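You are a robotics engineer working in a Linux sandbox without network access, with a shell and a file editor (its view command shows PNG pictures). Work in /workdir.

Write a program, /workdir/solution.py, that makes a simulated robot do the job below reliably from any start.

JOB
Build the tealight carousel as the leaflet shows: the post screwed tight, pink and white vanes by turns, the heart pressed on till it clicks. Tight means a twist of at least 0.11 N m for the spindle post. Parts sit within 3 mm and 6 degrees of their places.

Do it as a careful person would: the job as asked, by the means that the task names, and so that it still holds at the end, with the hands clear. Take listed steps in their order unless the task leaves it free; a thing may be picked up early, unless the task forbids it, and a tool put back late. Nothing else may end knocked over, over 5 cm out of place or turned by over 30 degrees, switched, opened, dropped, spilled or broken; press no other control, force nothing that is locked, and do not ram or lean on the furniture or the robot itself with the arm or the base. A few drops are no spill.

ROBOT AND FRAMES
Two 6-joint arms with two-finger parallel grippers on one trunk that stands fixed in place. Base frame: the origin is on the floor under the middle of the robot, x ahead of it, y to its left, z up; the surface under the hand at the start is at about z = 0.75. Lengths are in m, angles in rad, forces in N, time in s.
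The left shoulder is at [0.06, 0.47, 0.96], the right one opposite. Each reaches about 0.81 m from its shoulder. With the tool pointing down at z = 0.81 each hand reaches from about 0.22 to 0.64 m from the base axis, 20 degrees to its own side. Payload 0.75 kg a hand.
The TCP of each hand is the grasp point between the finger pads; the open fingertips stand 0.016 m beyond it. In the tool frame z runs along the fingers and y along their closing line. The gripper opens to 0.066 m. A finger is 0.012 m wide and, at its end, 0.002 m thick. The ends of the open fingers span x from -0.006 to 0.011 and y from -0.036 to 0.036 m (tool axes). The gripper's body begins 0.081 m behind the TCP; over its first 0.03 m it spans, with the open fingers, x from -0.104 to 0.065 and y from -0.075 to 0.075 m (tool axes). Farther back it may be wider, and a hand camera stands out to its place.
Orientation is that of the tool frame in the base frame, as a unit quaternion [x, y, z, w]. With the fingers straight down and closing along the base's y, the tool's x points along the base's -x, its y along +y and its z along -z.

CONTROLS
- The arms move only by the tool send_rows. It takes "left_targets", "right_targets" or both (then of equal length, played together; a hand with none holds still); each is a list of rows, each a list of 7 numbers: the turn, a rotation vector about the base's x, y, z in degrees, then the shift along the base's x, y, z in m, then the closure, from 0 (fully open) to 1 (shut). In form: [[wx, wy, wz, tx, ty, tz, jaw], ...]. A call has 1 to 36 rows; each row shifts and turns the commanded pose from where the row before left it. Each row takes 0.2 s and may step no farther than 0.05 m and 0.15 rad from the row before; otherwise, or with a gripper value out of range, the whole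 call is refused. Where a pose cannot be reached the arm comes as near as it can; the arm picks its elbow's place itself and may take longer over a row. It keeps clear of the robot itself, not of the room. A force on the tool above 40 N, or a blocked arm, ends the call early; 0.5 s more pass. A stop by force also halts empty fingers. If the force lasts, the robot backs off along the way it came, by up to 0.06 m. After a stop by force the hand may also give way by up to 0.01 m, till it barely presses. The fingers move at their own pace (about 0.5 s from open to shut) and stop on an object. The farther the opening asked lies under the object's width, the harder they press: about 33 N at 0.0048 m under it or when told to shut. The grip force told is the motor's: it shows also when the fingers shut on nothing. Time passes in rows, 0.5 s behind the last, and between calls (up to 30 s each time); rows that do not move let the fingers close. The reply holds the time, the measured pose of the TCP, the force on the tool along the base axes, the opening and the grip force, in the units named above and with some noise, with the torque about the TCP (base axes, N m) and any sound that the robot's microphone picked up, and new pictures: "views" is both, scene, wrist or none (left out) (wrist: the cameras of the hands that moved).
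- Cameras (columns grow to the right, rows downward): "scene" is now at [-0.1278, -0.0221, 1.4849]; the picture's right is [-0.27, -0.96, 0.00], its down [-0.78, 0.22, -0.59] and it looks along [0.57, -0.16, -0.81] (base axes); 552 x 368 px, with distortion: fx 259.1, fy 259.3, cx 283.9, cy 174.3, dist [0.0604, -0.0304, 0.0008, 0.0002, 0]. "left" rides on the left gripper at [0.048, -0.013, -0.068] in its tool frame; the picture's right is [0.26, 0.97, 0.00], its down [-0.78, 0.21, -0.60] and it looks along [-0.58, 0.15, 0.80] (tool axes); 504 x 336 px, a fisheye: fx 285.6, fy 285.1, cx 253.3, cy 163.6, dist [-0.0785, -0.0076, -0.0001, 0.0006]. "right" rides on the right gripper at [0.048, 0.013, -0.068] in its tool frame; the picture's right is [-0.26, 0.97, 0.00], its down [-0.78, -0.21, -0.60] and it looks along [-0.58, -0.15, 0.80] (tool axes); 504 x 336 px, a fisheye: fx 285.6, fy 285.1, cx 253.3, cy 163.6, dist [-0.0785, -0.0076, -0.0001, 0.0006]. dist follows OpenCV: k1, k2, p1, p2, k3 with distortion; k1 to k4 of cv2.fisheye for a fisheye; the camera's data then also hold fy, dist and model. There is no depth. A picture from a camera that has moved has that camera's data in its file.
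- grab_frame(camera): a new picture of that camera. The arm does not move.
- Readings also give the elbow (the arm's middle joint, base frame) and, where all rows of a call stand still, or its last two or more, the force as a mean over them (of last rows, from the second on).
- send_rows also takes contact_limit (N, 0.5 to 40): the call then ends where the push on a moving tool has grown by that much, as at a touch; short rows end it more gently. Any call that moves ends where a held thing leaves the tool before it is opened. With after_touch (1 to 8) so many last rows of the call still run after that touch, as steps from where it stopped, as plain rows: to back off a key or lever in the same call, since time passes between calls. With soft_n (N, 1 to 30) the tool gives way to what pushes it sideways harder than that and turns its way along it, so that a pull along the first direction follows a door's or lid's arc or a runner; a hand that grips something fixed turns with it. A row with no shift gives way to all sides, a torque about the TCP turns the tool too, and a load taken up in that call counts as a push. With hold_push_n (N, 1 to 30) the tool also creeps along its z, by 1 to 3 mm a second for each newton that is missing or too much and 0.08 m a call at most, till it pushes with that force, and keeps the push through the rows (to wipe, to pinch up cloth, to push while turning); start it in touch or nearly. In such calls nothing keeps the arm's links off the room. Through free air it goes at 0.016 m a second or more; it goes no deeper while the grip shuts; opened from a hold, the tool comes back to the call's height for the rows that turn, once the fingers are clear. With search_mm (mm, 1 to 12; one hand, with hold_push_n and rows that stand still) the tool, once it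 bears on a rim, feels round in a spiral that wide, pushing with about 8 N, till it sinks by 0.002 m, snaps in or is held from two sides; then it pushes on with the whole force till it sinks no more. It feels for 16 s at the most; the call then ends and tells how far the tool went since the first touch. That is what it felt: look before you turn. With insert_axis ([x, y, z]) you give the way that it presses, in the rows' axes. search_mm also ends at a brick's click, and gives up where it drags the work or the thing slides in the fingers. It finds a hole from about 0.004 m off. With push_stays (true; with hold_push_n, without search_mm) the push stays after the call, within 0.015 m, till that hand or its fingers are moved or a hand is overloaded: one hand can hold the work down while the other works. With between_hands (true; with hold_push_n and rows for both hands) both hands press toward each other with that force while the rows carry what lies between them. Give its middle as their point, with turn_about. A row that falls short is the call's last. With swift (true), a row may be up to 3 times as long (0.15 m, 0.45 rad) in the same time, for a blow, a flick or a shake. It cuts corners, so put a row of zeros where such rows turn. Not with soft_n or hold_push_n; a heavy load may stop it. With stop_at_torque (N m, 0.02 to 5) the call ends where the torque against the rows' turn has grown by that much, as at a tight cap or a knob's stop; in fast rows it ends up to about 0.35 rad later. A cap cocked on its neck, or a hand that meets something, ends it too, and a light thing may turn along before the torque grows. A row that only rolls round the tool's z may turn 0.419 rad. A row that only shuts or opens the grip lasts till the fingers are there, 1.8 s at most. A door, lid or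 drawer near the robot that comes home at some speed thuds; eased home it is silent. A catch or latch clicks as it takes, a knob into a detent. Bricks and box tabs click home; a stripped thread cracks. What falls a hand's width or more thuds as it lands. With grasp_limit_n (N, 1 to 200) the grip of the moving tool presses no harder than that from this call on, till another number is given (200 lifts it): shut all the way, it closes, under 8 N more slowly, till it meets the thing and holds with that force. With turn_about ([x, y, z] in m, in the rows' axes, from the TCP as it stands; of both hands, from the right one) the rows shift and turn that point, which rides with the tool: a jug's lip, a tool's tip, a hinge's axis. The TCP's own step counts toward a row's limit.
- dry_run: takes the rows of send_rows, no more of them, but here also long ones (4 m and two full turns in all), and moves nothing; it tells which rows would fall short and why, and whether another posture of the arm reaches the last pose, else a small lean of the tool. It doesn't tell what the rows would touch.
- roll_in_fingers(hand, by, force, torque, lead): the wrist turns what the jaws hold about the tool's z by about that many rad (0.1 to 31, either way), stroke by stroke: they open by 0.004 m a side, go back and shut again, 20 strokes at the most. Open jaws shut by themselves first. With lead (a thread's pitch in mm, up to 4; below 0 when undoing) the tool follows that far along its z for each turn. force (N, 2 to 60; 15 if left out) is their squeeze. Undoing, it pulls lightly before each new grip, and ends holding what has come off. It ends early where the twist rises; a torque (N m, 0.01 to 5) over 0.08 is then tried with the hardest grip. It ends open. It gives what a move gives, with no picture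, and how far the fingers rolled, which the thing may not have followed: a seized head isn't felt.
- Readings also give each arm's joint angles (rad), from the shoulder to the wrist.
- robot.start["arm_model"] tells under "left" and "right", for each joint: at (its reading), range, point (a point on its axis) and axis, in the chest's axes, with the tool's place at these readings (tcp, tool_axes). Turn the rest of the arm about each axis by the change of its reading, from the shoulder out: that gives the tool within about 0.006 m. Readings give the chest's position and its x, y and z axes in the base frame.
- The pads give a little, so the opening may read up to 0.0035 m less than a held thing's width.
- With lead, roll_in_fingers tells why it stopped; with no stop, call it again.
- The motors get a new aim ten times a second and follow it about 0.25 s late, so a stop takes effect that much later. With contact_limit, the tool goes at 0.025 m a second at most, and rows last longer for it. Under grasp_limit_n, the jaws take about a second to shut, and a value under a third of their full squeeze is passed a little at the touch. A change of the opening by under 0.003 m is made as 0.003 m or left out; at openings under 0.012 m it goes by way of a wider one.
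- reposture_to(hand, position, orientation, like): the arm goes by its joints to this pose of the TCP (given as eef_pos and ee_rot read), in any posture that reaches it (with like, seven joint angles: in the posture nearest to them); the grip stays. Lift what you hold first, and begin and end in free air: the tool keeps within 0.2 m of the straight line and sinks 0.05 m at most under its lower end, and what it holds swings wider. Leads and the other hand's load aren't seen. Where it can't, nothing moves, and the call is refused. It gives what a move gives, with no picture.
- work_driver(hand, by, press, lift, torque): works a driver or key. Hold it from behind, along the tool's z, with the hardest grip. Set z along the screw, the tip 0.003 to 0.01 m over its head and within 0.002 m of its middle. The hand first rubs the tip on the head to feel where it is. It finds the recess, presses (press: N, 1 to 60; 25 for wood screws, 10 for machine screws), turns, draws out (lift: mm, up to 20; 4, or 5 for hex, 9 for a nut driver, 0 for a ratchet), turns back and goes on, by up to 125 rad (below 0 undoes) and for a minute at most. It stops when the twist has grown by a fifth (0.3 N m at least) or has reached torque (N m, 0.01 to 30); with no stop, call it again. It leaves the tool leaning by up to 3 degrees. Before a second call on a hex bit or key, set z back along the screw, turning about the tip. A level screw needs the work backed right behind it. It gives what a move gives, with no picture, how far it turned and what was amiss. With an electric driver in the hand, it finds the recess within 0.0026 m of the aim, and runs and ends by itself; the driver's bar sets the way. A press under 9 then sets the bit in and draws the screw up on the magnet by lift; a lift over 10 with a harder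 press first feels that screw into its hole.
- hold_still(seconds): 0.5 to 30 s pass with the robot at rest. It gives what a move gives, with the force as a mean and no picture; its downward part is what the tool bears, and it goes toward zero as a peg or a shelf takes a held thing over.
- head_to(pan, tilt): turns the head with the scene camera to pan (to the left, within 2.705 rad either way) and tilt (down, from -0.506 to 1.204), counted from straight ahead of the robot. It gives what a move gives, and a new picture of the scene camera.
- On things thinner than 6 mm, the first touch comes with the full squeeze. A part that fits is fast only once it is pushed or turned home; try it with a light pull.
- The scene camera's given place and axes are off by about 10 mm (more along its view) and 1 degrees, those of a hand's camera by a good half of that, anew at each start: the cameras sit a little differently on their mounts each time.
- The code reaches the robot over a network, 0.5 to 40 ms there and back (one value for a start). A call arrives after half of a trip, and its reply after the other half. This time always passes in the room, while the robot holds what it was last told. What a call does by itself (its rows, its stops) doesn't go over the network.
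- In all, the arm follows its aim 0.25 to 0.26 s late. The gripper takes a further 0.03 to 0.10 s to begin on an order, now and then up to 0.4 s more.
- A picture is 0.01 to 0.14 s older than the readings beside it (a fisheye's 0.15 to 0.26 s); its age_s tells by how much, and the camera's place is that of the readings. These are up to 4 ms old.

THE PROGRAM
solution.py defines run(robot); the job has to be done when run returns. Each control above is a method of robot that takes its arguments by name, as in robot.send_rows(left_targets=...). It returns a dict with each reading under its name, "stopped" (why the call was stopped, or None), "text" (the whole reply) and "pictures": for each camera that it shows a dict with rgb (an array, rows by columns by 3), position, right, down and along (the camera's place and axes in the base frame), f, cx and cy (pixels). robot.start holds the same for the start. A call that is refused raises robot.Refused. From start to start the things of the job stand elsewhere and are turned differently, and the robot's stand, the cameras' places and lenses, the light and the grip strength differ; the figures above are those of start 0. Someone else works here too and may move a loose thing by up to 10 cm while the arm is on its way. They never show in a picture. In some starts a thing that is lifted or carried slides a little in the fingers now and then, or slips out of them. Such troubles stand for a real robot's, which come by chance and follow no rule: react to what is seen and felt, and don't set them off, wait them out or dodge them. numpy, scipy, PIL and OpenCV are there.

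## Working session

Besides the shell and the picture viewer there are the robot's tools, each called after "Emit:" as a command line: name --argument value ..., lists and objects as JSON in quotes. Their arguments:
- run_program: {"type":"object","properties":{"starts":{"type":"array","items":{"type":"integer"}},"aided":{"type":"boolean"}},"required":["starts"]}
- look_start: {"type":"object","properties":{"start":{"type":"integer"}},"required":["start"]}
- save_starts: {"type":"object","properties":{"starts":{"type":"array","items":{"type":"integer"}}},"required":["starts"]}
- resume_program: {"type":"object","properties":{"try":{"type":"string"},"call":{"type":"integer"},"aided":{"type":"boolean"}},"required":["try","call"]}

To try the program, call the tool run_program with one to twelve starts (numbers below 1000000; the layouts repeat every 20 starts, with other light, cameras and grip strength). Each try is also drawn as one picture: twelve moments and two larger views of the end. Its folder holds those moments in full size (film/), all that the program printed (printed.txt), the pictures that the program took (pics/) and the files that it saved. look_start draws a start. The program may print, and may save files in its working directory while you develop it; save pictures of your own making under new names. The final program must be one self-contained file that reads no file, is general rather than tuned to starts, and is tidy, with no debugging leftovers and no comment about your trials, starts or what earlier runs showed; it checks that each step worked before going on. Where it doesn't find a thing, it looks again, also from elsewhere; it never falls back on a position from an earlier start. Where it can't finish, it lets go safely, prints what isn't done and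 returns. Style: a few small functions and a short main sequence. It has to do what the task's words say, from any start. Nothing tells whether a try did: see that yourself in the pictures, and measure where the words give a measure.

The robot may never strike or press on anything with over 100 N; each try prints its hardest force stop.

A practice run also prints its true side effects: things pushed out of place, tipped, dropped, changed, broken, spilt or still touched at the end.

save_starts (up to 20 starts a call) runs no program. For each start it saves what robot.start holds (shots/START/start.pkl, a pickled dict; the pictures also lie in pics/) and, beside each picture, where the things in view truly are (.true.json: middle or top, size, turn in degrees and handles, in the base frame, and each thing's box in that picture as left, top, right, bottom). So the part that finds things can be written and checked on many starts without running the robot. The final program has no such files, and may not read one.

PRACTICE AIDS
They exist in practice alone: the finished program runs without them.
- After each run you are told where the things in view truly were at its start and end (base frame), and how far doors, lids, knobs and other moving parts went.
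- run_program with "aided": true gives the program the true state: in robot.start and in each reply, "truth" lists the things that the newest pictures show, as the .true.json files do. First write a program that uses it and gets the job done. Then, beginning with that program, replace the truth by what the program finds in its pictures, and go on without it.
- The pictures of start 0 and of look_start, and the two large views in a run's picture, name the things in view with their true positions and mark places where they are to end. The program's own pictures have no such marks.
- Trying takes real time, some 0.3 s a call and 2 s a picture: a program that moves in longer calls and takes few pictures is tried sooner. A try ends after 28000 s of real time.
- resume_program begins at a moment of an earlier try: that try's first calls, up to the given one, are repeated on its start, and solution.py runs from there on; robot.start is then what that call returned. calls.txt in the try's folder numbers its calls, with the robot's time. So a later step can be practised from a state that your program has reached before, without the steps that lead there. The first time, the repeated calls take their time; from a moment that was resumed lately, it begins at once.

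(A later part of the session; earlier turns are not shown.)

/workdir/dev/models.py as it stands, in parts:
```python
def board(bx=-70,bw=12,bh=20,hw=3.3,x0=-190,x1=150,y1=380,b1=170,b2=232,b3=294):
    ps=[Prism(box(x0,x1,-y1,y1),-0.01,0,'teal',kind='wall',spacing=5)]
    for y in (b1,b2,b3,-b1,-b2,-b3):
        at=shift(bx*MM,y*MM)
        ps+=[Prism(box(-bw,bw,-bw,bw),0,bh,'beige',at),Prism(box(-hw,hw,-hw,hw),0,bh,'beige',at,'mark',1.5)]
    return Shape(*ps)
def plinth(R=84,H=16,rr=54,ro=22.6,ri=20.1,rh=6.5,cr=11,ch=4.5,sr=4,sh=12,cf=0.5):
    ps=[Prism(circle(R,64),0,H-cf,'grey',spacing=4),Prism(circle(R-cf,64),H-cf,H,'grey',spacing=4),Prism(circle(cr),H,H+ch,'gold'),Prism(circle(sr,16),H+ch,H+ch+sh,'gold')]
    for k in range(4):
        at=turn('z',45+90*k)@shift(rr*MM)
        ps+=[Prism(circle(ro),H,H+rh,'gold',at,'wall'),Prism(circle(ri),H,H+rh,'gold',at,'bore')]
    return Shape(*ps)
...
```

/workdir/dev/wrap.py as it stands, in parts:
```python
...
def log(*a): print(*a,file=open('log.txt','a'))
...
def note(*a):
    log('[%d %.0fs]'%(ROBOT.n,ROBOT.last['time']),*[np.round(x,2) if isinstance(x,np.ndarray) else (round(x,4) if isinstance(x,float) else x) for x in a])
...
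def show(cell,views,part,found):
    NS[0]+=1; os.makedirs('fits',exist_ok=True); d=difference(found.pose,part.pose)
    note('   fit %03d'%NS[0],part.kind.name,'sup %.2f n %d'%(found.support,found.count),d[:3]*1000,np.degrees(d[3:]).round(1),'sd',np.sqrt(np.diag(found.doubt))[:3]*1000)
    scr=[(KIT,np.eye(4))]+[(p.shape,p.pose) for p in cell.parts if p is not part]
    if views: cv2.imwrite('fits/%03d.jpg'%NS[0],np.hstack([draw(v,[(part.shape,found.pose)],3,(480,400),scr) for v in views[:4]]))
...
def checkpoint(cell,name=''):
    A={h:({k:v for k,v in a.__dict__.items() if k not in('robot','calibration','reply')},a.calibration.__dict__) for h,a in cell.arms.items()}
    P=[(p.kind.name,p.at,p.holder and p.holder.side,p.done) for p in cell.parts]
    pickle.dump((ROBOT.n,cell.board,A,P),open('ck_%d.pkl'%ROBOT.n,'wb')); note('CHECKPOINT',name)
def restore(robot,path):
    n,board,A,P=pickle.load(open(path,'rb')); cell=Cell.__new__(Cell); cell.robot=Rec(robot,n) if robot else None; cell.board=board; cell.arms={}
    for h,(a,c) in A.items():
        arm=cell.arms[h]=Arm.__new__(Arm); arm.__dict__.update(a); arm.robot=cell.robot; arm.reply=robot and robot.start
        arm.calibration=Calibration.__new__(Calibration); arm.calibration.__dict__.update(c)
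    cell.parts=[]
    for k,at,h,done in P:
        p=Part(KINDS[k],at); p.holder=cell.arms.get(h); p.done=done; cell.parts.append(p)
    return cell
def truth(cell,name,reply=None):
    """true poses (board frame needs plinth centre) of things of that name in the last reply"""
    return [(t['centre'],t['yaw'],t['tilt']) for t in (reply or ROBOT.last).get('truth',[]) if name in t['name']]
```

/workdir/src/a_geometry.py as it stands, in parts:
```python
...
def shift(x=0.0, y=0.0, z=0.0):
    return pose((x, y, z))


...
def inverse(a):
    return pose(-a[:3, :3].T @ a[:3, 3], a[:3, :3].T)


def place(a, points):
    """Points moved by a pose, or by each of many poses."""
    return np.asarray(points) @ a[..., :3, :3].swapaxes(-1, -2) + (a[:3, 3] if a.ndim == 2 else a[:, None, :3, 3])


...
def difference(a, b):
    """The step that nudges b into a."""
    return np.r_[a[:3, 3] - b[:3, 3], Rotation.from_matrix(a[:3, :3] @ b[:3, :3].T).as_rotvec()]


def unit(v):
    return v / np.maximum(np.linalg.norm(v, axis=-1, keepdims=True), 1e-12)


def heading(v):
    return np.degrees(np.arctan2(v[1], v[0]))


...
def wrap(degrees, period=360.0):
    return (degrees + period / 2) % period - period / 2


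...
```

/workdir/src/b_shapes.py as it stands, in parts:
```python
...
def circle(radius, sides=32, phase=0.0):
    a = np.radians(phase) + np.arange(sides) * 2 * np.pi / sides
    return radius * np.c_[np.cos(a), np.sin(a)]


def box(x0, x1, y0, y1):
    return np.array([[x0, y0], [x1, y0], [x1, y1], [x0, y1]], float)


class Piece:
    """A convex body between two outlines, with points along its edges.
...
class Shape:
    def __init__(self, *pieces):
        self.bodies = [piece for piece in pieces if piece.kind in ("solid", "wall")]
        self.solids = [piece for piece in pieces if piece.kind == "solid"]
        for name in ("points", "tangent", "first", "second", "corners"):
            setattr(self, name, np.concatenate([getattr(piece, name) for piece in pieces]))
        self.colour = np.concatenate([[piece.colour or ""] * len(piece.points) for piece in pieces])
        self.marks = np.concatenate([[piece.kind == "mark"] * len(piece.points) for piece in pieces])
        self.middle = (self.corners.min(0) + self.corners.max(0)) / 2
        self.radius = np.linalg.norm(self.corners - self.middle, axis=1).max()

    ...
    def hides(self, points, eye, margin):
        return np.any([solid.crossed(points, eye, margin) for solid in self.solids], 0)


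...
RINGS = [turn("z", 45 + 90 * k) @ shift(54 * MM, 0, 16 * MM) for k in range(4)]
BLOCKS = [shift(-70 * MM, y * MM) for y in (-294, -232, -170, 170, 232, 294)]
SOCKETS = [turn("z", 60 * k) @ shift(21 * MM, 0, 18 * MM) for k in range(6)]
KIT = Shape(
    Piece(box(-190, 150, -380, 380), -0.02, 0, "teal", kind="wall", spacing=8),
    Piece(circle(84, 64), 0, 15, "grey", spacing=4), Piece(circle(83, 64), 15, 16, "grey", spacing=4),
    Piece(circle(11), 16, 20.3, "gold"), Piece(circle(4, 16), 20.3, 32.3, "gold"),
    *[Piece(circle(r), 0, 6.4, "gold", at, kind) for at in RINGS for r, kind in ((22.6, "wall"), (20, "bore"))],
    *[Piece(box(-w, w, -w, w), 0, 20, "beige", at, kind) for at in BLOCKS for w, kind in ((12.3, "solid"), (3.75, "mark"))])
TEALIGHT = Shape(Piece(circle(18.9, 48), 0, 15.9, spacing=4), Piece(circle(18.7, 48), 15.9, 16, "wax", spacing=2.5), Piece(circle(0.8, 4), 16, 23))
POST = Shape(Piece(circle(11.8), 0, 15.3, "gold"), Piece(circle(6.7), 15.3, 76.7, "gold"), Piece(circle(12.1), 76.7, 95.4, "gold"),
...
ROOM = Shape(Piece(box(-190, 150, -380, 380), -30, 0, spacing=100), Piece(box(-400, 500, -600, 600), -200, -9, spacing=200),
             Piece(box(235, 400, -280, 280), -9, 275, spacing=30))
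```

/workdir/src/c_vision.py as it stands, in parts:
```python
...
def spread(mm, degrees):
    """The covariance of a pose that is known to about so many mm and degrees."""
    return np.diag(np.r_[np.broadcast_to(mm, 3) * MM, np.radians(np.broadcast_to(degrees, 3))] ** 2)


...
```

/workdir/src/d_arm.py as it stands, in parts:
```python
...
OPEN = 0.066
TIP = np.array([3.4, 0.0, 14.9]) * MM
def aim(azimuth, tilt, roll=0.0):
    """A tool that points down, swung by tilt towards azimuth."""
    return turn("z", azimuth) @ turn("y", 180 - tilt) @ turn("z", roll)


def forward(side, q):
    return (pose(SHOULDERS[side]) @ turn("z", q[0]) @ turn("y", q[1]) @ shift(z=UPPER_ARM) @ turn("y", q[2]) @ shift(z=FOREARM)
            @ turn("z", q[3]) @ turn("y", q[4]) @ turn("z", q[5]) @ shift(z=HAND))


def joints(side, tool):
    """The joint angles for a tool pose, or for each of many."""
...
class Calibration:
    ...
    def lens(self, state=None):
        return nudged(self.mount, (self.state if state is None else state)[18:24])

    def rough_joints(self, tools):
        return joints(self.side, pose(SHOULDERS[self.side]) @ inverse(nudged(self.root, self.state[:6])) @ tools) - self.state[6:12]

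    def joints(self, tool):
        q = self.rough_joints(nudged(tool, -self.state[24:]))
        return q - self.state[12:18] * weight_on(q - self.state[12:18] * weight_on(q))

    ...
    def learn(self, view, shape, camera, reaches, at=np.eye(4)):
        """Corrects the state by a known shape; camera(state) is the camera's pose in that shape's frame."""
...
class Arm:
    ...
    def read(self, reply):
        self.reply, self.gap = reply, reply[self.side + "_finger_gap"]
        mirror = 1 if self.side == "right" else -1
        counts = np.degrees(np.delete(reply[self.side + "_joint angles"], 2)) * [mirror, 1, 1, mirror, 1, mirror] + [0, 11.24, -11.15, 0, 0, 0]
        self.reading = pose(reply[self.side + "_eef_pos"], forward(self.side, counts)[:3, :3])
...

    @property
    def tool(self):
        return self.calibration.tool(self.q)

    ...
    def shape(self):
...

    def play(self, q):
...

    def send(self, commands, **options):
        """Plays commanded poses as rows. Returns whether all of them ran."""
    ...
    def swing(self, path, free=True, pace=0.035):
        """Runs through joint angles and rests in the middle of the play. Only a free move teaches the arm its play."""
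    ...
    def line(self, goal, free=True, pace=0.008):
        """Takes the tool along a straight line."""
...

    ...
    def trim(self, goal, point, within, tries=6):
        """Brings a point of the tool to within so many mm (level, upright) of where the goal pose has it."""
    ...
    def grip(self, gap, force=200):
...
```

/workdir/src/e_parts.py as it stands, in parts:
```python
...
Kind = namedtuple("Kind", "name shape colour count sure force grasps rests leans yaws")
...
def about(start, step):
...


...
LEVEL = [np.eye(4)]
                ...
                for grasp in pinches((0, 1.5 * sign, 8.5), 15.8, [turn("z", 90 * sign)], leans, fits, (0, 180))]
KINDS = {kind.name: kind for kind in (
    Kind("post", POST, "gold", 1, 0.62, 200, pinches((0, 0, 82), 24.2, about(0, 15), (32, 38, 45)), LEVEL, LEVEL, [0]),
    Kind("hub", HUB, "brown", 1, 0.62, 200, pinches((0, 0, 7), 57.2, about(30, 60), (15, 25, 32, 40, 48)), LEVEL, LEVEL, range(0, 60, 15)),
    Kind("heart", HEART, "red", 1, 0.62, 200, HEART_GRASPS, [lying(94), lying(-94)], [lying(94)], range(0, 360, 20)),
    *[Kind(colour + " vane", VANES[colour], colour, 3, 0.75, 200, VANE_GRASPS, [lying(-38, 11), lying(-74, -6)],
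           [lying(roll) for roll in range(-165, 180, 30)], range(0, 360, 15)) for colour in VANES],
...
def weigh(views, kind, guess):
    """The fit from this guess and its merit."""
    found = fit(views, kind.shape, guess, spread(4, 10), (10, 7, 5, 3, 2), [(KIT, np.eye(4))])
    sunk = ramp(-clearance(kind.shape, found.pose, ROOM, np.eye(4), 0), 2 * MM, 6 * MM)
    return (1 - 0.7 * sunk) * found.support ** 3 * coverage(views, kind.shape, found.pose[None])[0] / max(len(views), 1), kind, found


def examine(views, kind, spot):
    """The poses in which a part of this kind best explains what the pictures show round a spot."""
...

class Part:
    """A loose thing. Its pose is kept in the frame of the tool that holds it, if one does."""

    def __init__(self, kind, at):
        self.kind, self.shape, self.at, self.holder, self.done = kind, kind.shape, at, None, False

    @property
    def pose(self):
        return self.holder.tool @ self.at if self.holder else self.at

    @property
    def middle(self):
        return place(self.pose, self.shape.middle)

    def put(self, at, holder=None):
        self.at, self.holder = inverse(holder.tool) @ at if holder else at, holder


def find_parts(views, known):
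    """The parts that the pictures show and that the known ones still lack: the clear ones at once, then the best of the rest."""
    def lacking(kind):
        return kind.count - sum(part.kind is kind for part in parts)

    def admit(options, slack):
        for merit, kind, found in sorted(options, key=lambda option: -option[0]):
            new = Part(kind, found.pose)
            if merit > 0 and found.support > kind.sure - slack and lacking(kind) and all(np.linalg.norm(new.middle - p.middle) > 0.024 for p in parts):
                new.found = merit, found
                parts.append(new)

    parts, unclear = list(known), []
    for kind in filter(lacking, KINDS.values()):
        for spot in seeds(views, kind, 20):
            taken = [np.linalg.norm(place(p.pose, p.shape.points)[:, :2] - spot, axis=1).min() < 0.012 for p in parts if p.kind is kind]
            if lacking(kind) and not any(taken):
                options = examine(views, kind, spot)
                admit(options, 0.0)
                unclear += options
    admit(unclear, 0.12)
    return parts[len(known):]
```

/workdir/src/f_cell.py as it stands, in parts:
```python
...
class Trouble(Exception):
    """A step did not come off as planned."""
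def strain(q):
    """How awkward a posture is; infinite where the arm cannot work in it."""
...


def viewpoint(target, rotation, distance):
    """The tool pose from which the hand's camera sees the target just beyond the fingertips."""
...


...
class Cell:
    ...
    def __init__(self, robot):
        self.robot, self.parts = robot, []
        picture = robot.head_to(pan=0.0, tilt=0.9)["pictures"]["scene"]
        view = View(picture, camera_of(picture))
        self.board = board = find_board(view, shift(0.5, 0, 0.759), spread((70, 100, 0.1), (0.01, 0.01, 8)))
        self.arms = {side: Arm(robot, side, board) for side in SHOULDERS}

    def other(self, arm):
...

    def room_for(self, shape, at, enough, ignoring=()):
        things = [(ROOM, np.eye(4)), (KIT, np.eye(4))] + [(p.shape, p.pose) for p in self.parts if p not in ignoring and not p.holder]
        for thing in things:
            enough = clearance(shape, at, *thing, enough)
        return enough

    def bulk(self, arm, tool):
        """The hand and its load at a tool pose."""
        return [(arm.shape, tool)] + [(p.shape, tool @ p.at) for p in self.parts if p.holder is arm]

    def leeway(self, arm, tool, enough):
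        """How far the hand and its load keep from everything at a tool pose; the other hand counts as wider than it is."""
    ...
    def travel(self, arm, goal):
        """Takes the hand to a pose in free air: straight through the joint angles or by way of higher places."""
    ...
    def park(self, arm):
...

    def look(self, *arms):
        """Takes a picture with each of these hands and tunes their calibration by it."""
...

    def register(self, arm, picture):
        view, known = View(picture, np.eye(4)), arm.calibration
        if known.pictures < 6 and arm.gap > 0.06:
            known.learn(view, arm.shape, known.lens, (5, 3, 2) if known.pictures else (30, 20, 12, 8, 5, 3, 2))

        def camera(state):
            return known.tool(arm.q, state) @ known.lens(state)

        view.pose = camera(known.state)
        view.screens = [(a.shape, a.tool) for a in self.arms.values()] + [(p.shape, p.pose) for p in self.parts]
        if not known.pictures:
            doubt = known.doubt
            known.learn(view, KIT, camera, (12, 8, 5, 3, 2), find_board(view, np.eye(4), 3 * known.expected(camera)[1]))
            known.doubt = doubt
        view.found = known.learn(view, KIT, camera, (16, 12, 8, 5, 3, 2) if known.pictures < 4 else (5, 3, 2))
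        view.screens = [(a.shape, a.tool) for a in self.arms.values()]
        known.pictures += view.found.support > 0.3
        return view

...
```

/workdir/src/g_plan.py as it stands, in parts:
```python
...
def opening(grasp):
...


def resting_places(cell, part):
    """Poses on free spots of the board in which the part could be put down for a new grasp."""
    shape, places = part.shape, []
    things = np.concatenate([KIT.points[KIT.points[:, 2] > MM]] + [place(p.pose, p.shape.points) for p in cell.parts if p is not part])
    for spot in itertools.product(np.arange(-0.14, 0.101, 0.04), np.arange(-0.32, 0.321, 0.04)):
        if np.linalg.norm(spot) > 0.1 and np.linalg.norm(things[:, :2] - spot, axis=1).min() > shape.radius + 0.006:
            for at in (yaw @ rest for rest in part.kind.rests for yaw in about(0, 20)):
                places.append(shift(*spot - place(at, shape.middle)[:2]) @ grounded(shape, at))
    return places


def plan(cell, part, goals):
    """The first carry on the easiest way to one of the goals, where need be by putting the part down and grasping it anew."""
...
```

```bash
cd /workdir; grep -v "fit \|CHECK" runs/020_start3/log.txt | cut -c1-900
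```

```text
[462 1175s] shut 9 [([0.538, -0.014, 0.849], -95.0, 0)] [([0.538, -0.014, 0.775], -91.0, 0)] [4.2, -4.6, 0.2] [0.14, 0.19, 0.02] 8.8
[464 1178s]  turned [([0.538, -0.014, 0.849], -97.0, 0)] [([0.538, -0.014, 0.775], -91.0, 0)] [1.9, -0.6, -0.1] [-0.18, -0.07, 0.03] 8.4
[466 1182s]  turned [([0.538, -0.014, 0.849], -97.0, 0)] [([0.538, -0.014, 0.775], -91.0, 0)] [2.8, -1.5, 0.5] [0.03, 0.23, -0.05] 8.2
[470 1188s] shut 12 [([0.538, -0.014, 0.849], -97.0, 0)] [([0.538, -0.014, 0.775], -91.0, 0)] [1.6, -0.4, 0.3] [-0.07, 0.17, -0.04] 11.0
[472 1192s]  turned [([0.538, -0.014, 0.849], -97.0, 0)] [([0.538, -0.014, 0.775], -91.0, 0)] [2.0, -2.1, -0.6] [-0.17, -0.09, 0.0] 11.6
[474 1195s]  turned [([0.538, -0.014, 0.849], -100.0, 0)] [([0.538, -0.014, 0.775], -91.0, 0)] [-2.9, 1.8, -2.0] [-0.11, -0.13, 0.04] 11.5
[481 1205s] shut 16 [([0.538, -0.014, 0.849], -100.0, 0)] [([0.538, -0.014, 0.775], -91.0, 0)] [0.3, -0.7, 0.6] [-0.03, -0.14, 0.06] 15.0
[483 1208s]  turned [([0.538, -0.014, 0.849], -101.0, 0)] [([0.538, -0.014, 0.775], -91.0, 0)] [0.3, -0.9, 0.4] [-0.17, -0.09, 0.14] 15.1
[485 1211s]  turned [([0.538, -0.014, 0.849], -106.0, 0)] [([0.538, -0.014, 0.775], -91.0, 0)] [1.4, -0.6, 0.0] [-0.08, 0.11, -0.04] 15.4
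[490 1219s] shut 22 [([0.538, -0.014, 0.849], -106.0, 0)] [([0.538, -0.014, 0.775], -91.0, 0)] [-2.1, 1.6, 0.2] [0.16, -0.23, 0.09] 23.1
[492 1222s]  turned [([0.538, -0.014, 0.849], -112.0, 0)] [([0.538, -0.014, 0.776], -91.0, 0)] [-1.0, 1.2, -0.7] [-0.2, -0.09, -0.06] 23.0
[494 1225s]  turned [([0.538, -0.014, 0.849], -112.0, 0)] [([0.538, -0.014, 0.775], -91.0, 0)] [-5.9, 3.8, -0.4] [-0.23, -0.04, 0.02] 22.9
[499 1233s] shut 200 [([0.538, -0.014, 0.849], -112.0, 0)] [([0.538, -0.014, 0.775], -91.0, 0)] [-1.1, 1.4, 0.0] [-0.03, -0.21, 0.07] 22.9
[501 1236s]  turned [([0.538, -0.014, 0.849], -112.0, 0)] [([0.538, -0.014, 0.775], -91.0, 0)] [1.7, -1.2, -2.3] [-0.21, -0.11, -0.03] 23.0
[503 1239s]  turned [([0.538, -0.014, 0.849], -112.0, 0)] [([0.538, -0.014, 0.775], -91.0, 0)] [-3.4, 2.2, -1.3] [-0.14, -0.14, 0.12] 23.0
time: 1239.3
left_eef_pos: [0.5373, -0.0024, 0.8759]
left_ee_rot: [0.426, 0.819, -0.172, 0.343]
left_ft_force: [-3.4, 2.2, -1.3]
left_mean force: [-3.49, 2.65, -2.32]
left_wrist_torque: [-0.14, -0.14, 0.12]
left_finger_gap: 0.0239
left_gripper_force: 23.0
left_joint angles: [0.737, 0.787, 0.0, 1.169, 0.358, 0.435, -0.492]
left_elbow: [0.249, 0.2989, 1.1299]
right_eef_pos: [0.5186, -0.106, 0.8382]
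right_ee_rot: [-0.482, 0.797, 0.296, 0.211]
right_ft_force: [-0.4, 0.0, 0.4]
right_mean force: [-0.08, 0.07, -0.41]
right_wrist_torque: [-0.02, -0.04, 0.01]
right_finger_gap: 0.0485
right_gripper_force: 0.1
right_joint angles: [0.473, 0.742, 0.0, 1.374, 0.913, 0.817, -1.196]
right_elbow: [0.2802, -0.3579, 1.1409]
right joints allow a turn about the tool's z of: [4.189, -1.745]
chest position: [0.0003, -0.0001, 0.96]
chest axes: [[1.0, 0.0, -0.0001], [0.0, 1.0, 0.0], [0.0001, 0.0, 1.0]]
head pan, tilt: [0.0, 0.902]
```

```bash
cd /workdir && cat > solution.py <<'EOF'
exec(open('/workdir/dev/wrap.py').read())
def run(robot):
    cell=restore(robot,'/workdir/runs/020_start3/ck_503.pkl')
    part=[p for p in cell.parts if p.kind.name=='post'][0]; arm=part.holder or cell.arms['left']; helper=cell.other(arm)
    def status(s):
        views=cell.look(helper); note(s,truth(cell,'post'),truth(cell,'plinth'),arm.reply['left_ft_force'],arm.reply['left_wrist_torque'],arm.reply['left_gripper_force'])
    tilt=45; towards=heading(-arm.shoulder)
    def tool(az,z=.082): return pose(part.pose[:3,3]+[0,0,z])@aim(az,tilt)@pose(-TIP)
    def sweep(a,b,free): arm.swing([arm.calibration.joints(tool(x)) for x in np.linspace(a,b,int(abs(a-b)/8)+2)[1:]],free)
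    def az(): return heading(arm.tool[:3,2])
    lo,hi=towards-15,towards+15
    for force,limit in ((0,.05),(0,.11),(200,.11),(200,.16),(200,.22),(200,.3),(200,.4),(6,.05),(6,.11)):
        arm.grip(.036); sweep(az(),hi,True); arm.trim(tool(hi),TIP,(.7,2),3)
        if force: arm.grip(0,force)
        path=[arm.calibration.joints(tool(x)) for x in np.linspace(hi,lo,16)]
        cmds=[forward(arm.side,q-sag(q)+np.sign(q-p)*arm.play(q)) for p,q in zip(path,path[1:])]
        arm.send(cmds,stop_at_torque=limit); note('force',force,'limit',limit,'turned',hi-az(),arm.reply['left_ft_force'],arm.reply['left_wrist_torque'])
        if arm.reply['stopped']: log([l for l in arm.reply['text'].split('\n') if not l.startswith(('left','right','chest','head','time'))])
    status('end')
    arm.grip(.036); sweep(az(),towards,True); arm.line(tool(towards,.09)); arm.trim(tool(towards,.09),TIP,(.7,2),3); arm.grip(0,200)
    for k in range(9):
        arm.send([shift(z=-.003)@arm.command]); note(place(arm.tool,TIP)*1000,arm.reply['left_ft_force'])
EOF
```

```text
(no output)
```

Emit:
resume_program --try "020_start3" --call 503 --aided true

```text
start 3: the program ran to its end; ended at 1376 s after 68 calls; force stops 0; side effects: carousel post is still touched; picture: runs/021_start3/film.png
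truly, at the start (base frame, m): pink tealight middle [0.357, 0.12, 0.77], turned 18.0 degrees; pink tealight middle [0.402, 0.058, 0.77], turned 22.0 degrees; pink tealight middle [0.341, -0.093, 0.768], turned 79.0 degrees; pink tealight middle [0.351, -0.152, 0.77], turned -108.0 degrees; rotor hub middle [0.605, -0.346, 0.768], turned -105.0 degrees; pink vane middle [0.573, -0.143, 0.77], turned -33.0 degrees; white vane middle [0.552, 0.143, 0.77], turned -26.0 degrees; pink vane middle [0.513, 0.235, 0.77], turned -36.0 degrees; white vane middle [0.506, -0.247, 0.78], turned 0.0 degrees; pink vane middle [0.488, -0.367, 0.77], turned -168.0 degrees; white vane middle [0.603, 0.29, 0.77], turned -94.0 degrees; spindle post middle [0.63, 0.135, 0.828], turned -90.0 degrees; heart finial middle [0.428, -0.183, 0.767], turned 176.0 degrees; carousel kit board middle [0.52, -0.015, 0.764], turned -90.0 degrees; carousel plinth middle [0.54, -0.015, 0.775], turned -90.0 degrees
truly, at the end (base frame, m): pink tealight middle [0.576, -0.055, 0.786], turned -22.0 degrees; pink tealight middle [0.501, -0.051, 0.786], turned 8.0 degrees; pink tealight middle [0.503, 0.024, 0.787], turned 143.0 degrees; pink tealight middle [0.579, 0.021, 0.787], turned -74.0 degrees; rotor hub middle [0.605, -0.346, 0.768], turned -105.0 degrees; pink vane middle [0.573, -0.143, 0.77], turned -33.0 degrees; white vane middle [0.552, 0.143, 0.77], turned -25.0 degrees; pink vane middle [0.513, 0.235, 0.77], turned -36.0 degrees; white vane middle [0.506, -0.247, 0.78], turned 0.0 degrees; pink vane middle [0.488, -0.367, 0.77], turned -168.0 degrees; white vane middle [0.604, 0.29, 0.77], turned -93.0 degrees; spindle post middle [0.54, -0.015, 0.849], turned -112.0 degrees; heart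 finial middle [0.428, -0.183, 0.767], turned 176.0 degrees; carousel plinth middle [0.54, -0.015, 0.776], turned -92.0 degrees; carousel kit board middle [0.52, -0.015, 0.764], turned -90.0 degrees; carousel leaflet middle [0.832, 0.028, 0.883], turned -92.0 degrees
```

```bash
cd /workdir; grep -v "fit \|CHECK" runs/021_start3/log.txt | cut -c1-400
```

```text
[507 1251s] force 0 limit 0.05 turned 29.8914 [-10.3, 6.4, 1.3] [-0.02, -0.06, 0.09]
[512 1263s] force 0 limit 0.11 turned 30.0227 [-10.2, 8.0, 2.7] [-0.08, -0.01, 0.1]
[516 1270s] STOPPED stopped in row 3 (left hand): the torque grew by the amount asked; the commanded pose is now the measured one
[516 1270s] force 200 limit 0.11 turned 1.3829 [-1.7, 4.2, -1.0] [-0.1, 0.02, -0.24]
['stopped in row 3 (left hand): the torque grew by the amount asked; the commanded pose is now the measured one']
[523 1282s] force 200 limit 0.16 turned 29.9891 [-10.3, 6.6, 3.0] [0.12, -0.17, 0.37]
[530 1298s] force 200 limit 0.22 turned 29.673 [-11.4, 7.3, 2.0] [0.06, -0.19, 0.33]
[537 1314s] force 200 limit 0.3 turned 29.9556 [-10.1, 6.0, 0.7] [-0.06, -0.06, 0.37]
[544 1329s] force 200 limit 0.4 turned 29.9833 [-9.8, 7.0, 2.8] [0.05, -0.14, 0.41]
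[548 1340s] force 6 limit 0.05 turned 29.6817 [-10.3, 7.1, 2.5] [-0.04, -0.05, 0.17]
[555 1359s] force 6 limit 0.11 turned 29.5894 [-7.3, 5.2, 1.8] [-0.06, -0.04, 0.17]
[556 1360s] end [([0.538, -0.014, 0.849], -111.0, 0)] [([0.538, -0.014, 0.775], -91.0, 0)] [-7.4, 4.3, 1.8] [-0.06, -0.05, 0.15] 6.2
[563 1370s] [ -1.37  -0.16 111.94] [4.2, -4.8, 0.3]
[564 1371s] [ -1.23  -0.17 111.76] [-2.9, 4.0, 1.6]
[565 1372s] [ -1.2   -0.12 111.87] [-3.0, 5.2, 1.9]
[566 1373s] [ -1.1   -0.15 111.87] [-2.4, 2.6, 5.8]
[567 1374s] [ -0.67  -0.52 111.81] [-2.2, 4.8, 5.4]
[568 1374s] [ -0.24  -1.02 111.76] [-3.2, 6.1, 8.3]
[569 1375s] [  0.56  -1.19 111.58] [-8.2, 9.1, 8.7]
[570 1376s] [  1.17  -1.49 111.41] [-4.7, 6.3, 9.8]
[571 1376s] [  1.79  -2.41 110.76] [-5.3, 7.3, 10.7]
```

```bash
cd /workdir
python3 - <<'EOF'
import re
def sub(f,a,b,n=1):
    s=open(f).read(); assert s.count(a)>=1,(f,a); open(f,'w').write(s.replace(a,b))
f='src/b_shapes.py'
sub(f,'''KIT = Shape(
    Piece(box(-190, 150, -380, 380), -0.02, 0, "teal", kind="wall", spacing=8),
    Piece(circle(84, 64), 0, 15, "grey", spacing=4), Piece(circle(83, 64), 15, 16, "grey", spacing=4),
    Piece(circle(11), 16, 20.3, "gold"), Piece(circle(4, 16), 20.3, 32.3, "gold"),
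    *[Piece(circle(r), 0, 6.4, "gold", at, kind) for at in RINGS for r, kind in ((22.6, "wall"), (20, "bore"))],
    *[Piece(box(-w, w, -w, w), 0, 20, "beige", at, kind) for at in BLOCKS for w, kind in ((12.3, "solid"), (3.75, "mark"))])
''','''BOARD = Shape(Piece(box(-190, 150, -380, 380), -0.02, 0, "teal", kind="wall", spacing=8),
              *[Piece(box(-w, w, -w, w), 0, 20, "beige", at, kind) for at in BLOCKS for w, kind in ((12.3, "solid"), (3.75, "mark"))])
PLINTH = Shape(Piece(circle(84, 64), 0, 15, "grey", spacing=4), Piece(circle(83, 64), 15, 16, "grey", spacing=4),
               Piece(circle(11), 16, 20.3, "gold"), Piece(circle(4, 16), 20.3, 32.3, "gold"),
               *[Piece(circle(r), 0, 6.4, "gold", at, kind) for at in RINGS for r, kind in ((22.6, "wall"), (20, "bore"))])
KIT = Shape(*BOARD.pieces, *PLINTH.pieces)
''')
sub(f,'''        self.bodies = [piece''','''        self.pieces = pieces
        self.bodies = [piece''')
# arms: tool -> pose
for f in ('src/d_arm.py','src/e_parts.py','src/f_cell.py','src/g_plan.py','src/h_skills.py'):
    s=open(f).read()
    s=re.sub(r'\b(arm|self|other|a|holder|other\(arm\))\.tool\b(?!\()',r'\1.pose',s)
    open(f,'w').write(s)
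sub('src/d_arm.py','''    def tool(self):
        return self.calibration.tool(self.q)''','''    def pose(self):
        return self.calibration.tool(self.q)''')
f='src/e_parts.py'
s=open(f).read(); i=s.index('class Part:'); j=s.index('def find_parts')
s=s[:i]+'''class Part:
    """A thing of the kit. Its pose is kept relative to what carries it: a hand, another part or (None) the board."""

    def __init__(self, kind, at):
        self.kind, self.shape, self.at, self.on = kind, kind.shape, at, None

    @property
    def pose(self):
        return self.on.pose @ self.at if self.on else self.at

    @property
    def middle(self):
        return place(self.pose, self.shape.middle)

    @property
    def held(self):
        return isinstance(self.on, Arm)

    def put(self, at, on=None):
        self.at, self.on = inverse(on.pose) @ at if on else at, on


'''+s[j:]
s=s.replace('''KINDS = {kind.name: kind for kind in (
''','''KINDS = {kind.name: kind for kind in (
    Kind("plinth", PLINTH, "grey", 1, 0.62, 0, [], [], LEVEL, range(0, 90, 15)),
''')
s=s.replace('(10, 7, 5, 3, 2), [(KIT, np.eye(4))])','(10, 7, 5, 3, 2), [(BOARD, np.eye(4))])')
open(f,'w').write(s)
f='src/f_cell.py'
sub(f,'self.robot, self.parts = robot, []','self.robot, self.plinth, self.parts = robot, Part(KINDS["plinth"], np.eye(4)), []')
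sub(f,'[(ROOM, np.eye(4)), (KIT, np.eye(4))] + [(p.shape, p.pose) for p in self.parts if p not in ignoring and not p.holder]','[(ROOM, np.eye(4)), (BOARD, np.eye(4))] + [(p.shape, p.pose) for p in self.parts if p not in ignoring and not p.held]')
sub(f,'if p.holder is arm]','if p.on is arm]')
sub(f,'known.learn(view, KIT, camera, (16,','known.learn(view, BOARD if self.parts else KIT, camera, (16,')
f='src/g_plan.py'
sub(f,'KIT.points[KIT.points[:, 2] > MM]','BOARD.points[BOARD.points[:, 2] > MM]')
s=open('dev/wrap.py').read()
s=s.replace("P=[(p.kind.name,p.at,p.holder and p.holder.side,p.done) for p in cell.parts]","P=[(p.kind.name,p.at,p.on and (p.on.side if p.held else cell.parts.index(p.on))) for p in cell.parts]")
s=s.replace('''    for k,at,h,done in P:
        p=Part(KINDS[k],at); p.holder=cell.arms.get(h); p.done=done; cell.parts.append(p)
''','''    if len(P[0])==4: P=[('plinth',np.eye(4),None)]+[(k,at,0 if done else h) for k,at,h,done in P]
    cell.parts=[Part(KINDS[k],at) for k,at,h in P]; cell.plinth=cell.parts[0]
    for p,(k,at,h) in zip(cell.parts,P): p.on=cell.parts[h] if isinstance(h,int) else cell.arms.get(h)
''').replace("scr=[(KIT,np.eye(4))]","scr=[(BOARD,np.eye(4))]")
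s+='''def named(cell,name): return [p for p in cell.parts if p.kind.name==name]
def said(arm): return [l for l in arm.reply['text'].split('\\n') if not l.startswith(('left_','right_','left joints','right joints','chest','head','time'))]
'''
open('dev/wrap.py','w').write(s)
EOF
grep -n "\.tool\b" src/*.py | cut -c1-150 | head -30
cat > src/h_skills.py <<'EOF'


# ---------------------------------------------------------------- handling a part

def sight(cell, views, part, doubt):
    """Corrects the part's pose by these pictures. Returns whether they show it there."""
    screens = [(BOARD, np.eye(4))] + [(p.shape, p.pose) for p in cell.parts if p is not part]
    found = fit(views, part.shape, part.pose, doubt, (12, 8, 5, 3, 2) if doubt[0, 0] > 2 * MM ** 2 else (5, 3, 2), screens)
    show(cell, views, part, found)  # dev
    seen = found.support > part.kind.sure - 0.25 and found.count > 20
    if seen:
        part.put(found.pose, part.on)
    return seen


def watch(cell, arm, spot, across, distances=(0.16, 0.19, 0.23), tilts=(10, 22, 34, 46)):
    """Takes this hand's camera to a place from which it sees the spot at a good angle to another line of sight."""
    tools = np.array([viewpoint(spot, aim(azimuth, tilt, roll), distance)
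                      for azimuth in range(0, 360, 15) for tilt in tilts for roll in (-30, 0, 30) for distance in distances])
    eyes = (tools @ arm.calibration.lens())[:, :3, 3]
    angles = arm.calibration.rough_joints(tools)
    costs = (0.3 * strain(angles) + 3 * (unit(eyes - spot) @ unit(across)) ** 2 + 15 * np.linalg.norm(eyes - spot, axis=1)
             + np.abs(angles - arm.q).max(1) / 150)
    screens = cell.bulk(cell.other(arm), cell.other(arm).pose)[:1] + [(p.shape, p.pose) for p in cell.parts if "vane" in p.kind.name and p.on and not p.held]
    around = spot + 6 * MM * np.array([[1, 0, 0.3], [-1, 0, 0.3], [0, 1, 0.3], [0, -1, 0.3]])
    for k in np.argsort(costs)[:np.isfinite(costs).sum()]:
        hidden = np.any([shape.hides(place(inverse(at), around), place(inverse(at), eyes[k]), 0) for shape, at in screens], 0)
        if hidden.sum() < 2 and cell.leeway(arm, tools[k], 0.016) > 0.015:
            return cell.travel(arm, tools[k])
    raise Trouble("the %s hand finds no place to look from" % arm.side)


def pick(cell, part, arm, grasp):
    """Looks at the part from close by, grasps it and lifts it."""
    cell.park(cell.other(arm))
    arm.grip(OPEN)
    watch(cell, arm, part.middle, (part.pose @ grasp.tool)[:3, :3] @ [-0.42, 0, 0.9], tilts=(-20, -5, 10, 25))
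    views = cell.look(arm)
    cell.travel(arm, part.pose @ grasp.tool @ shift(z=-0.05))
    views += cell.look(arm)
    if not sight(cell, views, part, spread(3, 6)):
        raise Trouble("the %s is no longer where it was" % part.kind.name)
    tool = part.pose @ grasp.tool
    arm.grip(opening(grasp))
    arm.line(tool @ shift(z=-0.012))
    arm.trim(tool @ shift(z=-0.012), TIP, (1.5, 3))
    arm.line(tool)
    arm.trim(tool, TIP, (1.2, 1.0), 3)
    arm.grip(0, part.kind.force)
    note("gripped", part.kind.name, arm.side, arm.gap, grasp.width, arm.reply[arm.side + "_gripper_force"], difference(arm.pose, tool) * 1000)  # dev
    if not -5 * MM < arm.gap - grasp.width < 2.5 * MM:
        raise Trouble("the fingers missed the %s" % part.kind.name)
    part.put(part.pose, arm)
    arm.line(shift(z=0.05) @ arm.pose, free=False)
    if not sight(cell, cell.look(arm), part, spread(2, 3)):
        raise Trouble("the %s is not in the hand" % part.kind.name)


def let_go(cell, part, grasp, on=None):
    arm = part.on
    part.put(part.pose, on)
    arm.grip(opening(grasp))
    arm.line(arm.pose @ shift(z=-0.04), free=False)


SLACK = {"plinth": spread((2, 2, 0.1), (0.05, 0.05, 2)), "post": spread((1.5, 1.5, 0.5), (0.3, 0.3, 0.1)), "hub": spread((1, 1, 0.5), (2, 2, 6))}


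def measure(cell, part, base):
    """Finds the held part and the one that is to take it, in the pictures of both hands."""
    views = cell.look(*cell.arms.values())
    if sight(cell, views, base, SLACK[base.kind.name]):
        screens = [(p.shape, p.pose) for p in cell.parts if p is not base]
        for view in views:
            view.pose = base.pose @ inverse(fit([view], base.shape, base.pose, spread(0.5, 0.1), (3, 2), screens).pose) @ view.pose
    if not sight(cell, views, part, spread(1.5, 3)):
        raise Trouble("the %s is not in the hand" % part.kind.name)


def align(cell, part, base, goal, within):
    """Brings the held part to a pose on the base."""
    arm = part.on
    for _ in range(5):
        measure(cell, part, base)
        miss = difference(base.pose @ goal, part.pose)
        note("  align", miss[:3] * 1000, np.degrees(miss[3:]))  # dev
        tool = base.pose @ goal @ inverse(part.at)
        if np.linalg.norm(miss[3:]) > np.radians(1.5):
            arm.line(tool)
        arm.trim(tool, part.at[:3, 3], (within, 1.0))
        if np.linalg.norm(miss[:2]) < 1.5 * MM and np.linalg.norm(miss[3:]) < np.radians(1.5):
            return


def hover(cell, part, base, goal, depth, within):
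    arm = part.on
    wanted = base.pose @ goal
    cell.travel(arm, shift(z=depth + 0.03) @ wanted @ inverse(part.at))
    arm.line(shift(z=depth + 0.007) @ wanted @ inverse(part.at))
    spot = wanted[:3, 3] + (depth - 0.013 * ("vane" in part.kind.name)) * UP
    watch(cell, cell.other(arm), spot, (arm.pose @ arm.calibration.lens())[:3, 3] - spot)
    align(cell, part, base, shift(z=depth + 0.003) @ goal, within)
EOF
cat > solution.py <<'EOF'
exec(open('/workdir/dev/wrap.py').read())
def run(robot):
    cell=restore(robot,'/workdir/runs/020_start3/ck_503.pkl')
    post,hub=named(cell,'post')[0],named(cell,'hub')[0]; arm=cell.arms['left']; post.put(post.pose)
    arm.grip(.04); arm.line(arm.pose@shift(z=-.05)); views=cell.look(*cell.arms.values())
    sight(cell,views,cell.plinth,SLACK['plinth']); sight(cell,views,post,SLACK['post']); post.put(post.pose,cell.plinth); note(cell.plinth.pose[:3,3]*1000,post.at[:3,3]*1000)
    c=plan(cell,hub,[post.pose@shift(z=.0965)@y for y in about(0,10)]); note('plan',c.arm.side,c.final,c.arm.calibration.joints(c.to@c.grasp.tool))
    pick(cell,hub,c.arm,c.grasp); goal=inverse(post.pose)@c.to; hover(cell,hub,post,goal,.0405,.5); checkpoint(cell,'hover'); arm=c.arm
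    note('before',(inverse(post.pose)@hub.pose)[:3,3]*1000)
    arm.send([arm.command]*3,hold_push_n=3,search_mm=3,insert_axis=[0,0,-1]); note('after',(inverse(post.pose)@hub.pose)[:3,3]*1000,said(arm),arm.reply[arm.side+'_ft_force'])
    measure(cell,hub,post); note('seen',(inverse(post.pose)@hub.pose)[:3,3]*1000,truth(cell,'hub'),truth(cell,'plinth'))
EOF
```

```text
src/d_arm.py:131:        return self.calibration.tool(self.q)
src/d_arm.py:193:        start = place(self.calibration.tool(q), point)
src/d_arm.py:196:            here = place(self.calibration.tool(q), point)
src/d_arm.py:197:            lever = np.array([place(self.calibration.tool(q + axis / 100), point) - here for axis in np.eye(6)]) * 100
src/f_cell.py:70:            return all(self.leeway(arm, arm.calibration.tool(q), margin + MM) >= margin for start, end in zip(path, path[1:])
src/f_cell.py:102:            return known.tool(arm.q, state) @ known.lens(state)
src/g_plan.py:32:            tools = poses @ grasp.tool
src/g_plan.py:44:                if any(cell.room_for(hand, poses[p] @ grasp.tool @ shift(z=-back), 2 * need, [part]) < need for back in (0, 0.012, 0.
src/h_skills.py:37:    watch(cell, arm, part.middle, (part.pose @ grasp.tool)[:3, :3] @ [-0.42, 0, 0.9], tilts=(-20, -5, 10, 25))
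src/h_skills.py:39:    cell.travel(arm, part.pose @ grasp.tool @ shift(z=-0.05))
src/h_skills.py:43:    tool = part.pose @ grasp.tool
```

Emit:
resume_program --try "020_start3" --call 503 --aided true

```text
start 3: the program ran to its end; ended at 1304 s after 28 calls; force stops 0; side effects: carousel hub is still touched; picture: runs/022_start3/film.png
truly, at the start (base frame, m): pink tealight middle [0.357, 0.12, 0.77], turned 18.0 degrees; pink tealight middle [0.402, 0.058, 0.77], turned 22.0 degrees; pink tealight middle [0.341, -0.093, 0.768], turned 79.0 degrees; pink tealight middle [0.351, -0.152, 0.77], turned -108.0 degrees; rotor hub middle [0.605, -0.346, 0.768], turned -105.0 degrees; pink vane middle [0.573, -0.143, 0.77], turned -33.0 degrees; white vane middle [0.552, 0.143, 0.77], turned -26.0 degrees; pink vane middle [0.513, 0.235, 0.77], turned -36.0 degrees; white vane middle [0.506, -0.247, 0.78], turned 0.0 degrees; pink vane middle [0.488, -0.367, 0.77], turned -168.0 degrees; white vane middle [0.603, 0.29, 0.77], turned -94.0 degrees; spindle post middle [0.63, 0.135, 0.828], turned -90.0 degrees; heart finial middle [0.428, -0.183, 0.767], turned 176.0 degrees; carousel kit board middle [0.52, -0.015, 0.764], turned -90.0 degrees; carousel plinth middle [0.54, -0.015, 0.775], turned -90.0 degrees
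truly, at the end (base frame, m): pink tealight middle [0.575, -0.053, 0.786], turned -21.0 degrees; pink tealight middle [0.5, -0.051, 0.786], turned 9.0 degrees; pink tealight middle [0.502, 0.024, 0.786], turned 144.0 degrees; pink tealight middle [0.577, 0.023, 0.786], turned -74.0 degrees; rotor hub middle [0.538, -0.014, 0.887], turned 15.0 degrees; pink vane middle [0.573, -0.143, 0.77], turned -33.0 degrees; white vane middle [0.552, 0.143, 0.77], turned -25.0 degrees; pink vane middle [0.513, 0.235, 0.77], turned -36.0 degrees; white vane middle [0.506, -0.247, 0.78], turned 0.0 degrees; pink vane middle [0.488, -0.367, 0.77], turned -168.0 degrees; white vane middle [0.603, 0.29, 0.77], turned -93.0 degrees; spindle post middle [0.538, -0.014, 0.849], turned -112.0 degrees; heart finial middle [0.428, -0.183, 0.767], turned 176.0 degrees; carousel plinth middle [0.538, -0.014, 0.775], turned -91.0 degrees; carousel kit board middle [0.52, -0.015, 0.764], turned -90.0 degrees; carousel leaflet middle [0.832, 0.028, 0.883], turned -92.0 degrees
```

```bash
cd /workdir; cat runs/022_start3/log.txt | cut -c1-400
```

```text
[506 1244s]    fit 001 plinth sup 0.76 n 522 [-1.44  0.84  0.02] [ 0.   0.  -1.4] sd [0.12 0.13 0.08]
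[506 1244s]    fit 002 post sup 0.58 n 504 [ 0.25  1.55 -0.21] [-0.6  0.1  0. ] sd [0.15 0.25 0.12]
[506 1244s] [-1.44  0.84  0.02] [ 0.24  0.64 21.41]
[506 1244s] plan right True [45.16 54.89 49.   -2.42 39.78 -1.8 ]
[512 1261s]    fit 003 hub sup 0.91 n 584 [ 0.19 -0.17 -0.47] [ 0.4 -0.1  0.4] sd [0.09 0.1  0.08]
[517 1269s] gripped hub right 0.0559 0.0572 22.5 [ 0.05 -0.83  0.26 -1.16  2.53 -1.5 ]
[519 1272s]    fit 004 hub sup 0.97 n 276 [-0.28 -0.48  0.9 ] [-0.2 -0.  -0.4] sd [0.1  0.25 0.13]
[523 1285s]    fit 005 post sup 0.65 n 253 [-1.01  0.5   0.28] [-0.1  0.1 -0. ] sd [0.29 0.45 0.17]
[523 1285s]    fit 006 hub sup 0.90 n 506 [-0.92 -0.33 -0.03] [0.  0.4 0. ] sd [0.12 0.13 0.06]
[523 1285s]   align [-0.57 -0.37 -5.59] [-0.11 -0.11  0.06]
[529 1293s] CHECKPOINT hover
[529 1293s] before [  0.33  -0.53 138.83]
[530 1304s] STOPPED stopped in row 3 (right hand): it sank and bears again, or is held from two sides; the commanded pose is now the measured one
[530 1304s] after [-1.07 -0.16 97.94] ['the right tool went since the first touch: [-0.0006, 0.0002, -0.0379]', 'stopped in row 3 (right hand): it sank and bears again, or is held from two sides; the commanded pose is now the measured one'] [4.3, 4.0, -0.1]
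[531 1304s]    fit 007 post sup 0.51 n 176 [-0.39 -1.36 -0.44] [-0.4 -0.1  0. ] sd [0.27 0.29 0.25]
[531 1304s]    fit 008 hub sup 0.88 n 467 [-0.71 -0.88  0.39] [-2.4  2.2  0.3] sd [0.13 0.12 0.07]
[531 1304s] seen [-0.83  0.   98.67] [([0.538, -0.014, 0.887], 15.0, 0)] [([0.538, -0.014, 0.775], -91.0, 0)]
```

```bash
cd /workdir && cat >> src/h_skills.py <<'EOF'


def lay_down(cell, part, grasp, at):
    """Puts the held part on the board and finds out how it has come to rest."""
    arm = part.on
    cell.travel(arm, shift(z=0.04) @ at @ inverse(part.at))
    sight(cell, cell.look(arm), part, spread(1.5, 3))
    tool = at @ inverse(part.at)
    arm.line(shift(z=0.005) @ tool)
    arm.trim(shift(z=MM) @ tool, TIP, (4, 0.8), 4)
    let_go(cell, part, grasp)
    arm.grip(OPEN)
    views = cell.look(arm)
    watch(cell, arm, part.middle, views[0].pose[:3, 3] - part.middle, tilts=(-20, -5, 10, 25))
    views += cell.look(arm)
    options = [weigh(views, part.kind, part.pose)] + examine(views, part.kind, part.middle[:2])
    found = max(options, key=lambda option: option[0])[2]
    show(cell, views, part, found)  # dev
    part.put(found.pose)


def fetch(cell, part, goals):
    for _ in range(6):
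        carry = plan(cell, part, goals)
        note("plan", part.kind.name, carry.arm.side, carry.final, [g is carry.grasp for g in part.kind.grasps].index(True), part.pose[:3, 3] * 1000, carry.to[:3, 3] * 1000)  # dev
        pick(cell, part, carry.arm, carry.grasp)
        if carry.final:
            return carry
        lay_down(cell, part, carry.grasp, carry.to)
        checkpoint(cell, "laid")  # dev
EOF
cat > solution.py <<'EOF'
exec(open('/workdir/dev/wrap.py').read())
def run(robot):
    cell=restore(robot,'/workdir/runs/022_start3/ck_529.pkl')
    post,hub=named(cell,'post')[0],named(cell,'hub')[0]; arm=cell.arms['right']
    arm.send([arm.command]*3,hold_push_n=3,search_mm=3,insert_axis=[0,0,-1])
    let_go(cell,hub,hub.kind.grasps[0],post); views=cell.look(*cell.arms.values()); sight(cell,views,hub,spread(2,4)); note('hub',hub.at[:3,3]*1000,hub.at[:3,2],truth(cell,'hub')); checkpoint(cell,'hub on')
    vane=named(cell,'pink vane')[0]
    c=fetch(cell,vane,[hub.pose@s for s in SOCKETS]); arm=c.arm; goal=inverse(hub.pose)@c.to; checkpoint(cell,'vane held')
    hover(cell,vane,hub,goal,.013,.5); checkpoint(cell,'hover')
    rel=lambda: difference(inverse(hub.pose@goal)@vane.pose,np.eye(4))*[1000,1000,1000,57.3,57.3,57.3]
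    note('before',rel(),truth(cell,'hub'))
    arm.send([arm.command]*3,hold_push_n=3,search_mm=3,insert_axis=[0,0,-1]); note('after',rel(),said(arm),arm.reply[arm.side+'_ft_force'])
    measure(cell,vane,hub); note('seen',rel(),truth(cell,'hub'),truth(cell,'plinth'))
EOF
```

```text
(no output)
```

Emit:
resume_program --try "022_start3" --call 529 --aided true

```text
start 3: the program ran to its end; ended at 1496 s after 97 calls; force stops 0; side effects: carousel vane is still touched; picture: runs/023_start3/film.png
truly, at the start (base frame, m): pink tealight middle [0.357, 0.12, 0.77], turned 18.0 degrees; pink tealight middle [0.402, 0.058, 0.77], turned 22.0 degrees; pink tealight middle [0.341, -0.093, 0.768], turned 79.0 degrees; pink tealight middle [0.351, -0.152, 0.77], turned -108.0 degrees; rotor hub middle [0.605, -0.346, 0.768], turned -105.0 degrees; pink vane middle [0.573, -0.143, 0.77], turned -33.0 degrees; white vane middle [0.552, 0.143, 0.77], turned -26.0 degrees; pink vane middle [0.513, 0.235, 0.77], turned -36.0 degrees; white vane middle [0.506, -0.247, 0.78], turned 0.0 degrees; pink vane middle [0.488, -0.367, 0.77], turned -168.0 degrees; white vane middle [0.603, 0.29, 0.77], turned -94.0 degrees; spindle post middle [0.63, 0.135, 0.828], turned -90.0 degrees; heart finial middle [0.428, -0.183, 0.767], turned 176.0 degrees; carousel kit board middle [0.52, -0.015, 0.764], turned -90.0 degrees; carousel plinth middle [0.54, -0.015, 0.775], turned -90.0 degrees
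truly, at the end (base frame, m): pink tealight middle [0.575, -0.053, 0.786], turned -21.0 degrees; pink tealight middle [0.5, -0.051, 0.786], turned 9.0 degrees; pink tealight middle [0.502, 0.025, 0.786], turned 144.0 degrees; pink tealight middle [0.578, 0.023, 0.786], turned -74.0 degrees; rotor hub middle [0.613, -0.369, 0.768], turned -103.0 degrees; pink vane middle [0.55, 0.033, 0.895], turned 74.0 degrees; white vane middle [0.552, 0.143, 0.77], turned -25.0 degrees; pink vane middle [0.513, 0.235, 0.77], turned -36.0 degrees; white vane middle [0.506, -0.247, 0.78], turned 0.0 degrees; pink vane middle [0.488, -0.367, 0.77], turned -168.0 degrees; white vane middle [0.604, 0.29, 0.77], turned -93.0 degrees; spindle post middle [0.539, -0.014, 0.849], turned -112.0 degrees; heart finial middle [0.428, -0.183, 0.767], turned 176.0 degrees; carousel plinth middle [0.539, -0.014, 0.775], turned -91.0 degrees; carousel kit board middle [0.52, -0.015, 0.764], turned -90.0 degrees; carousel leaflet middle [0.832, 0.028, 0.883], turned -92.0 degrees
```

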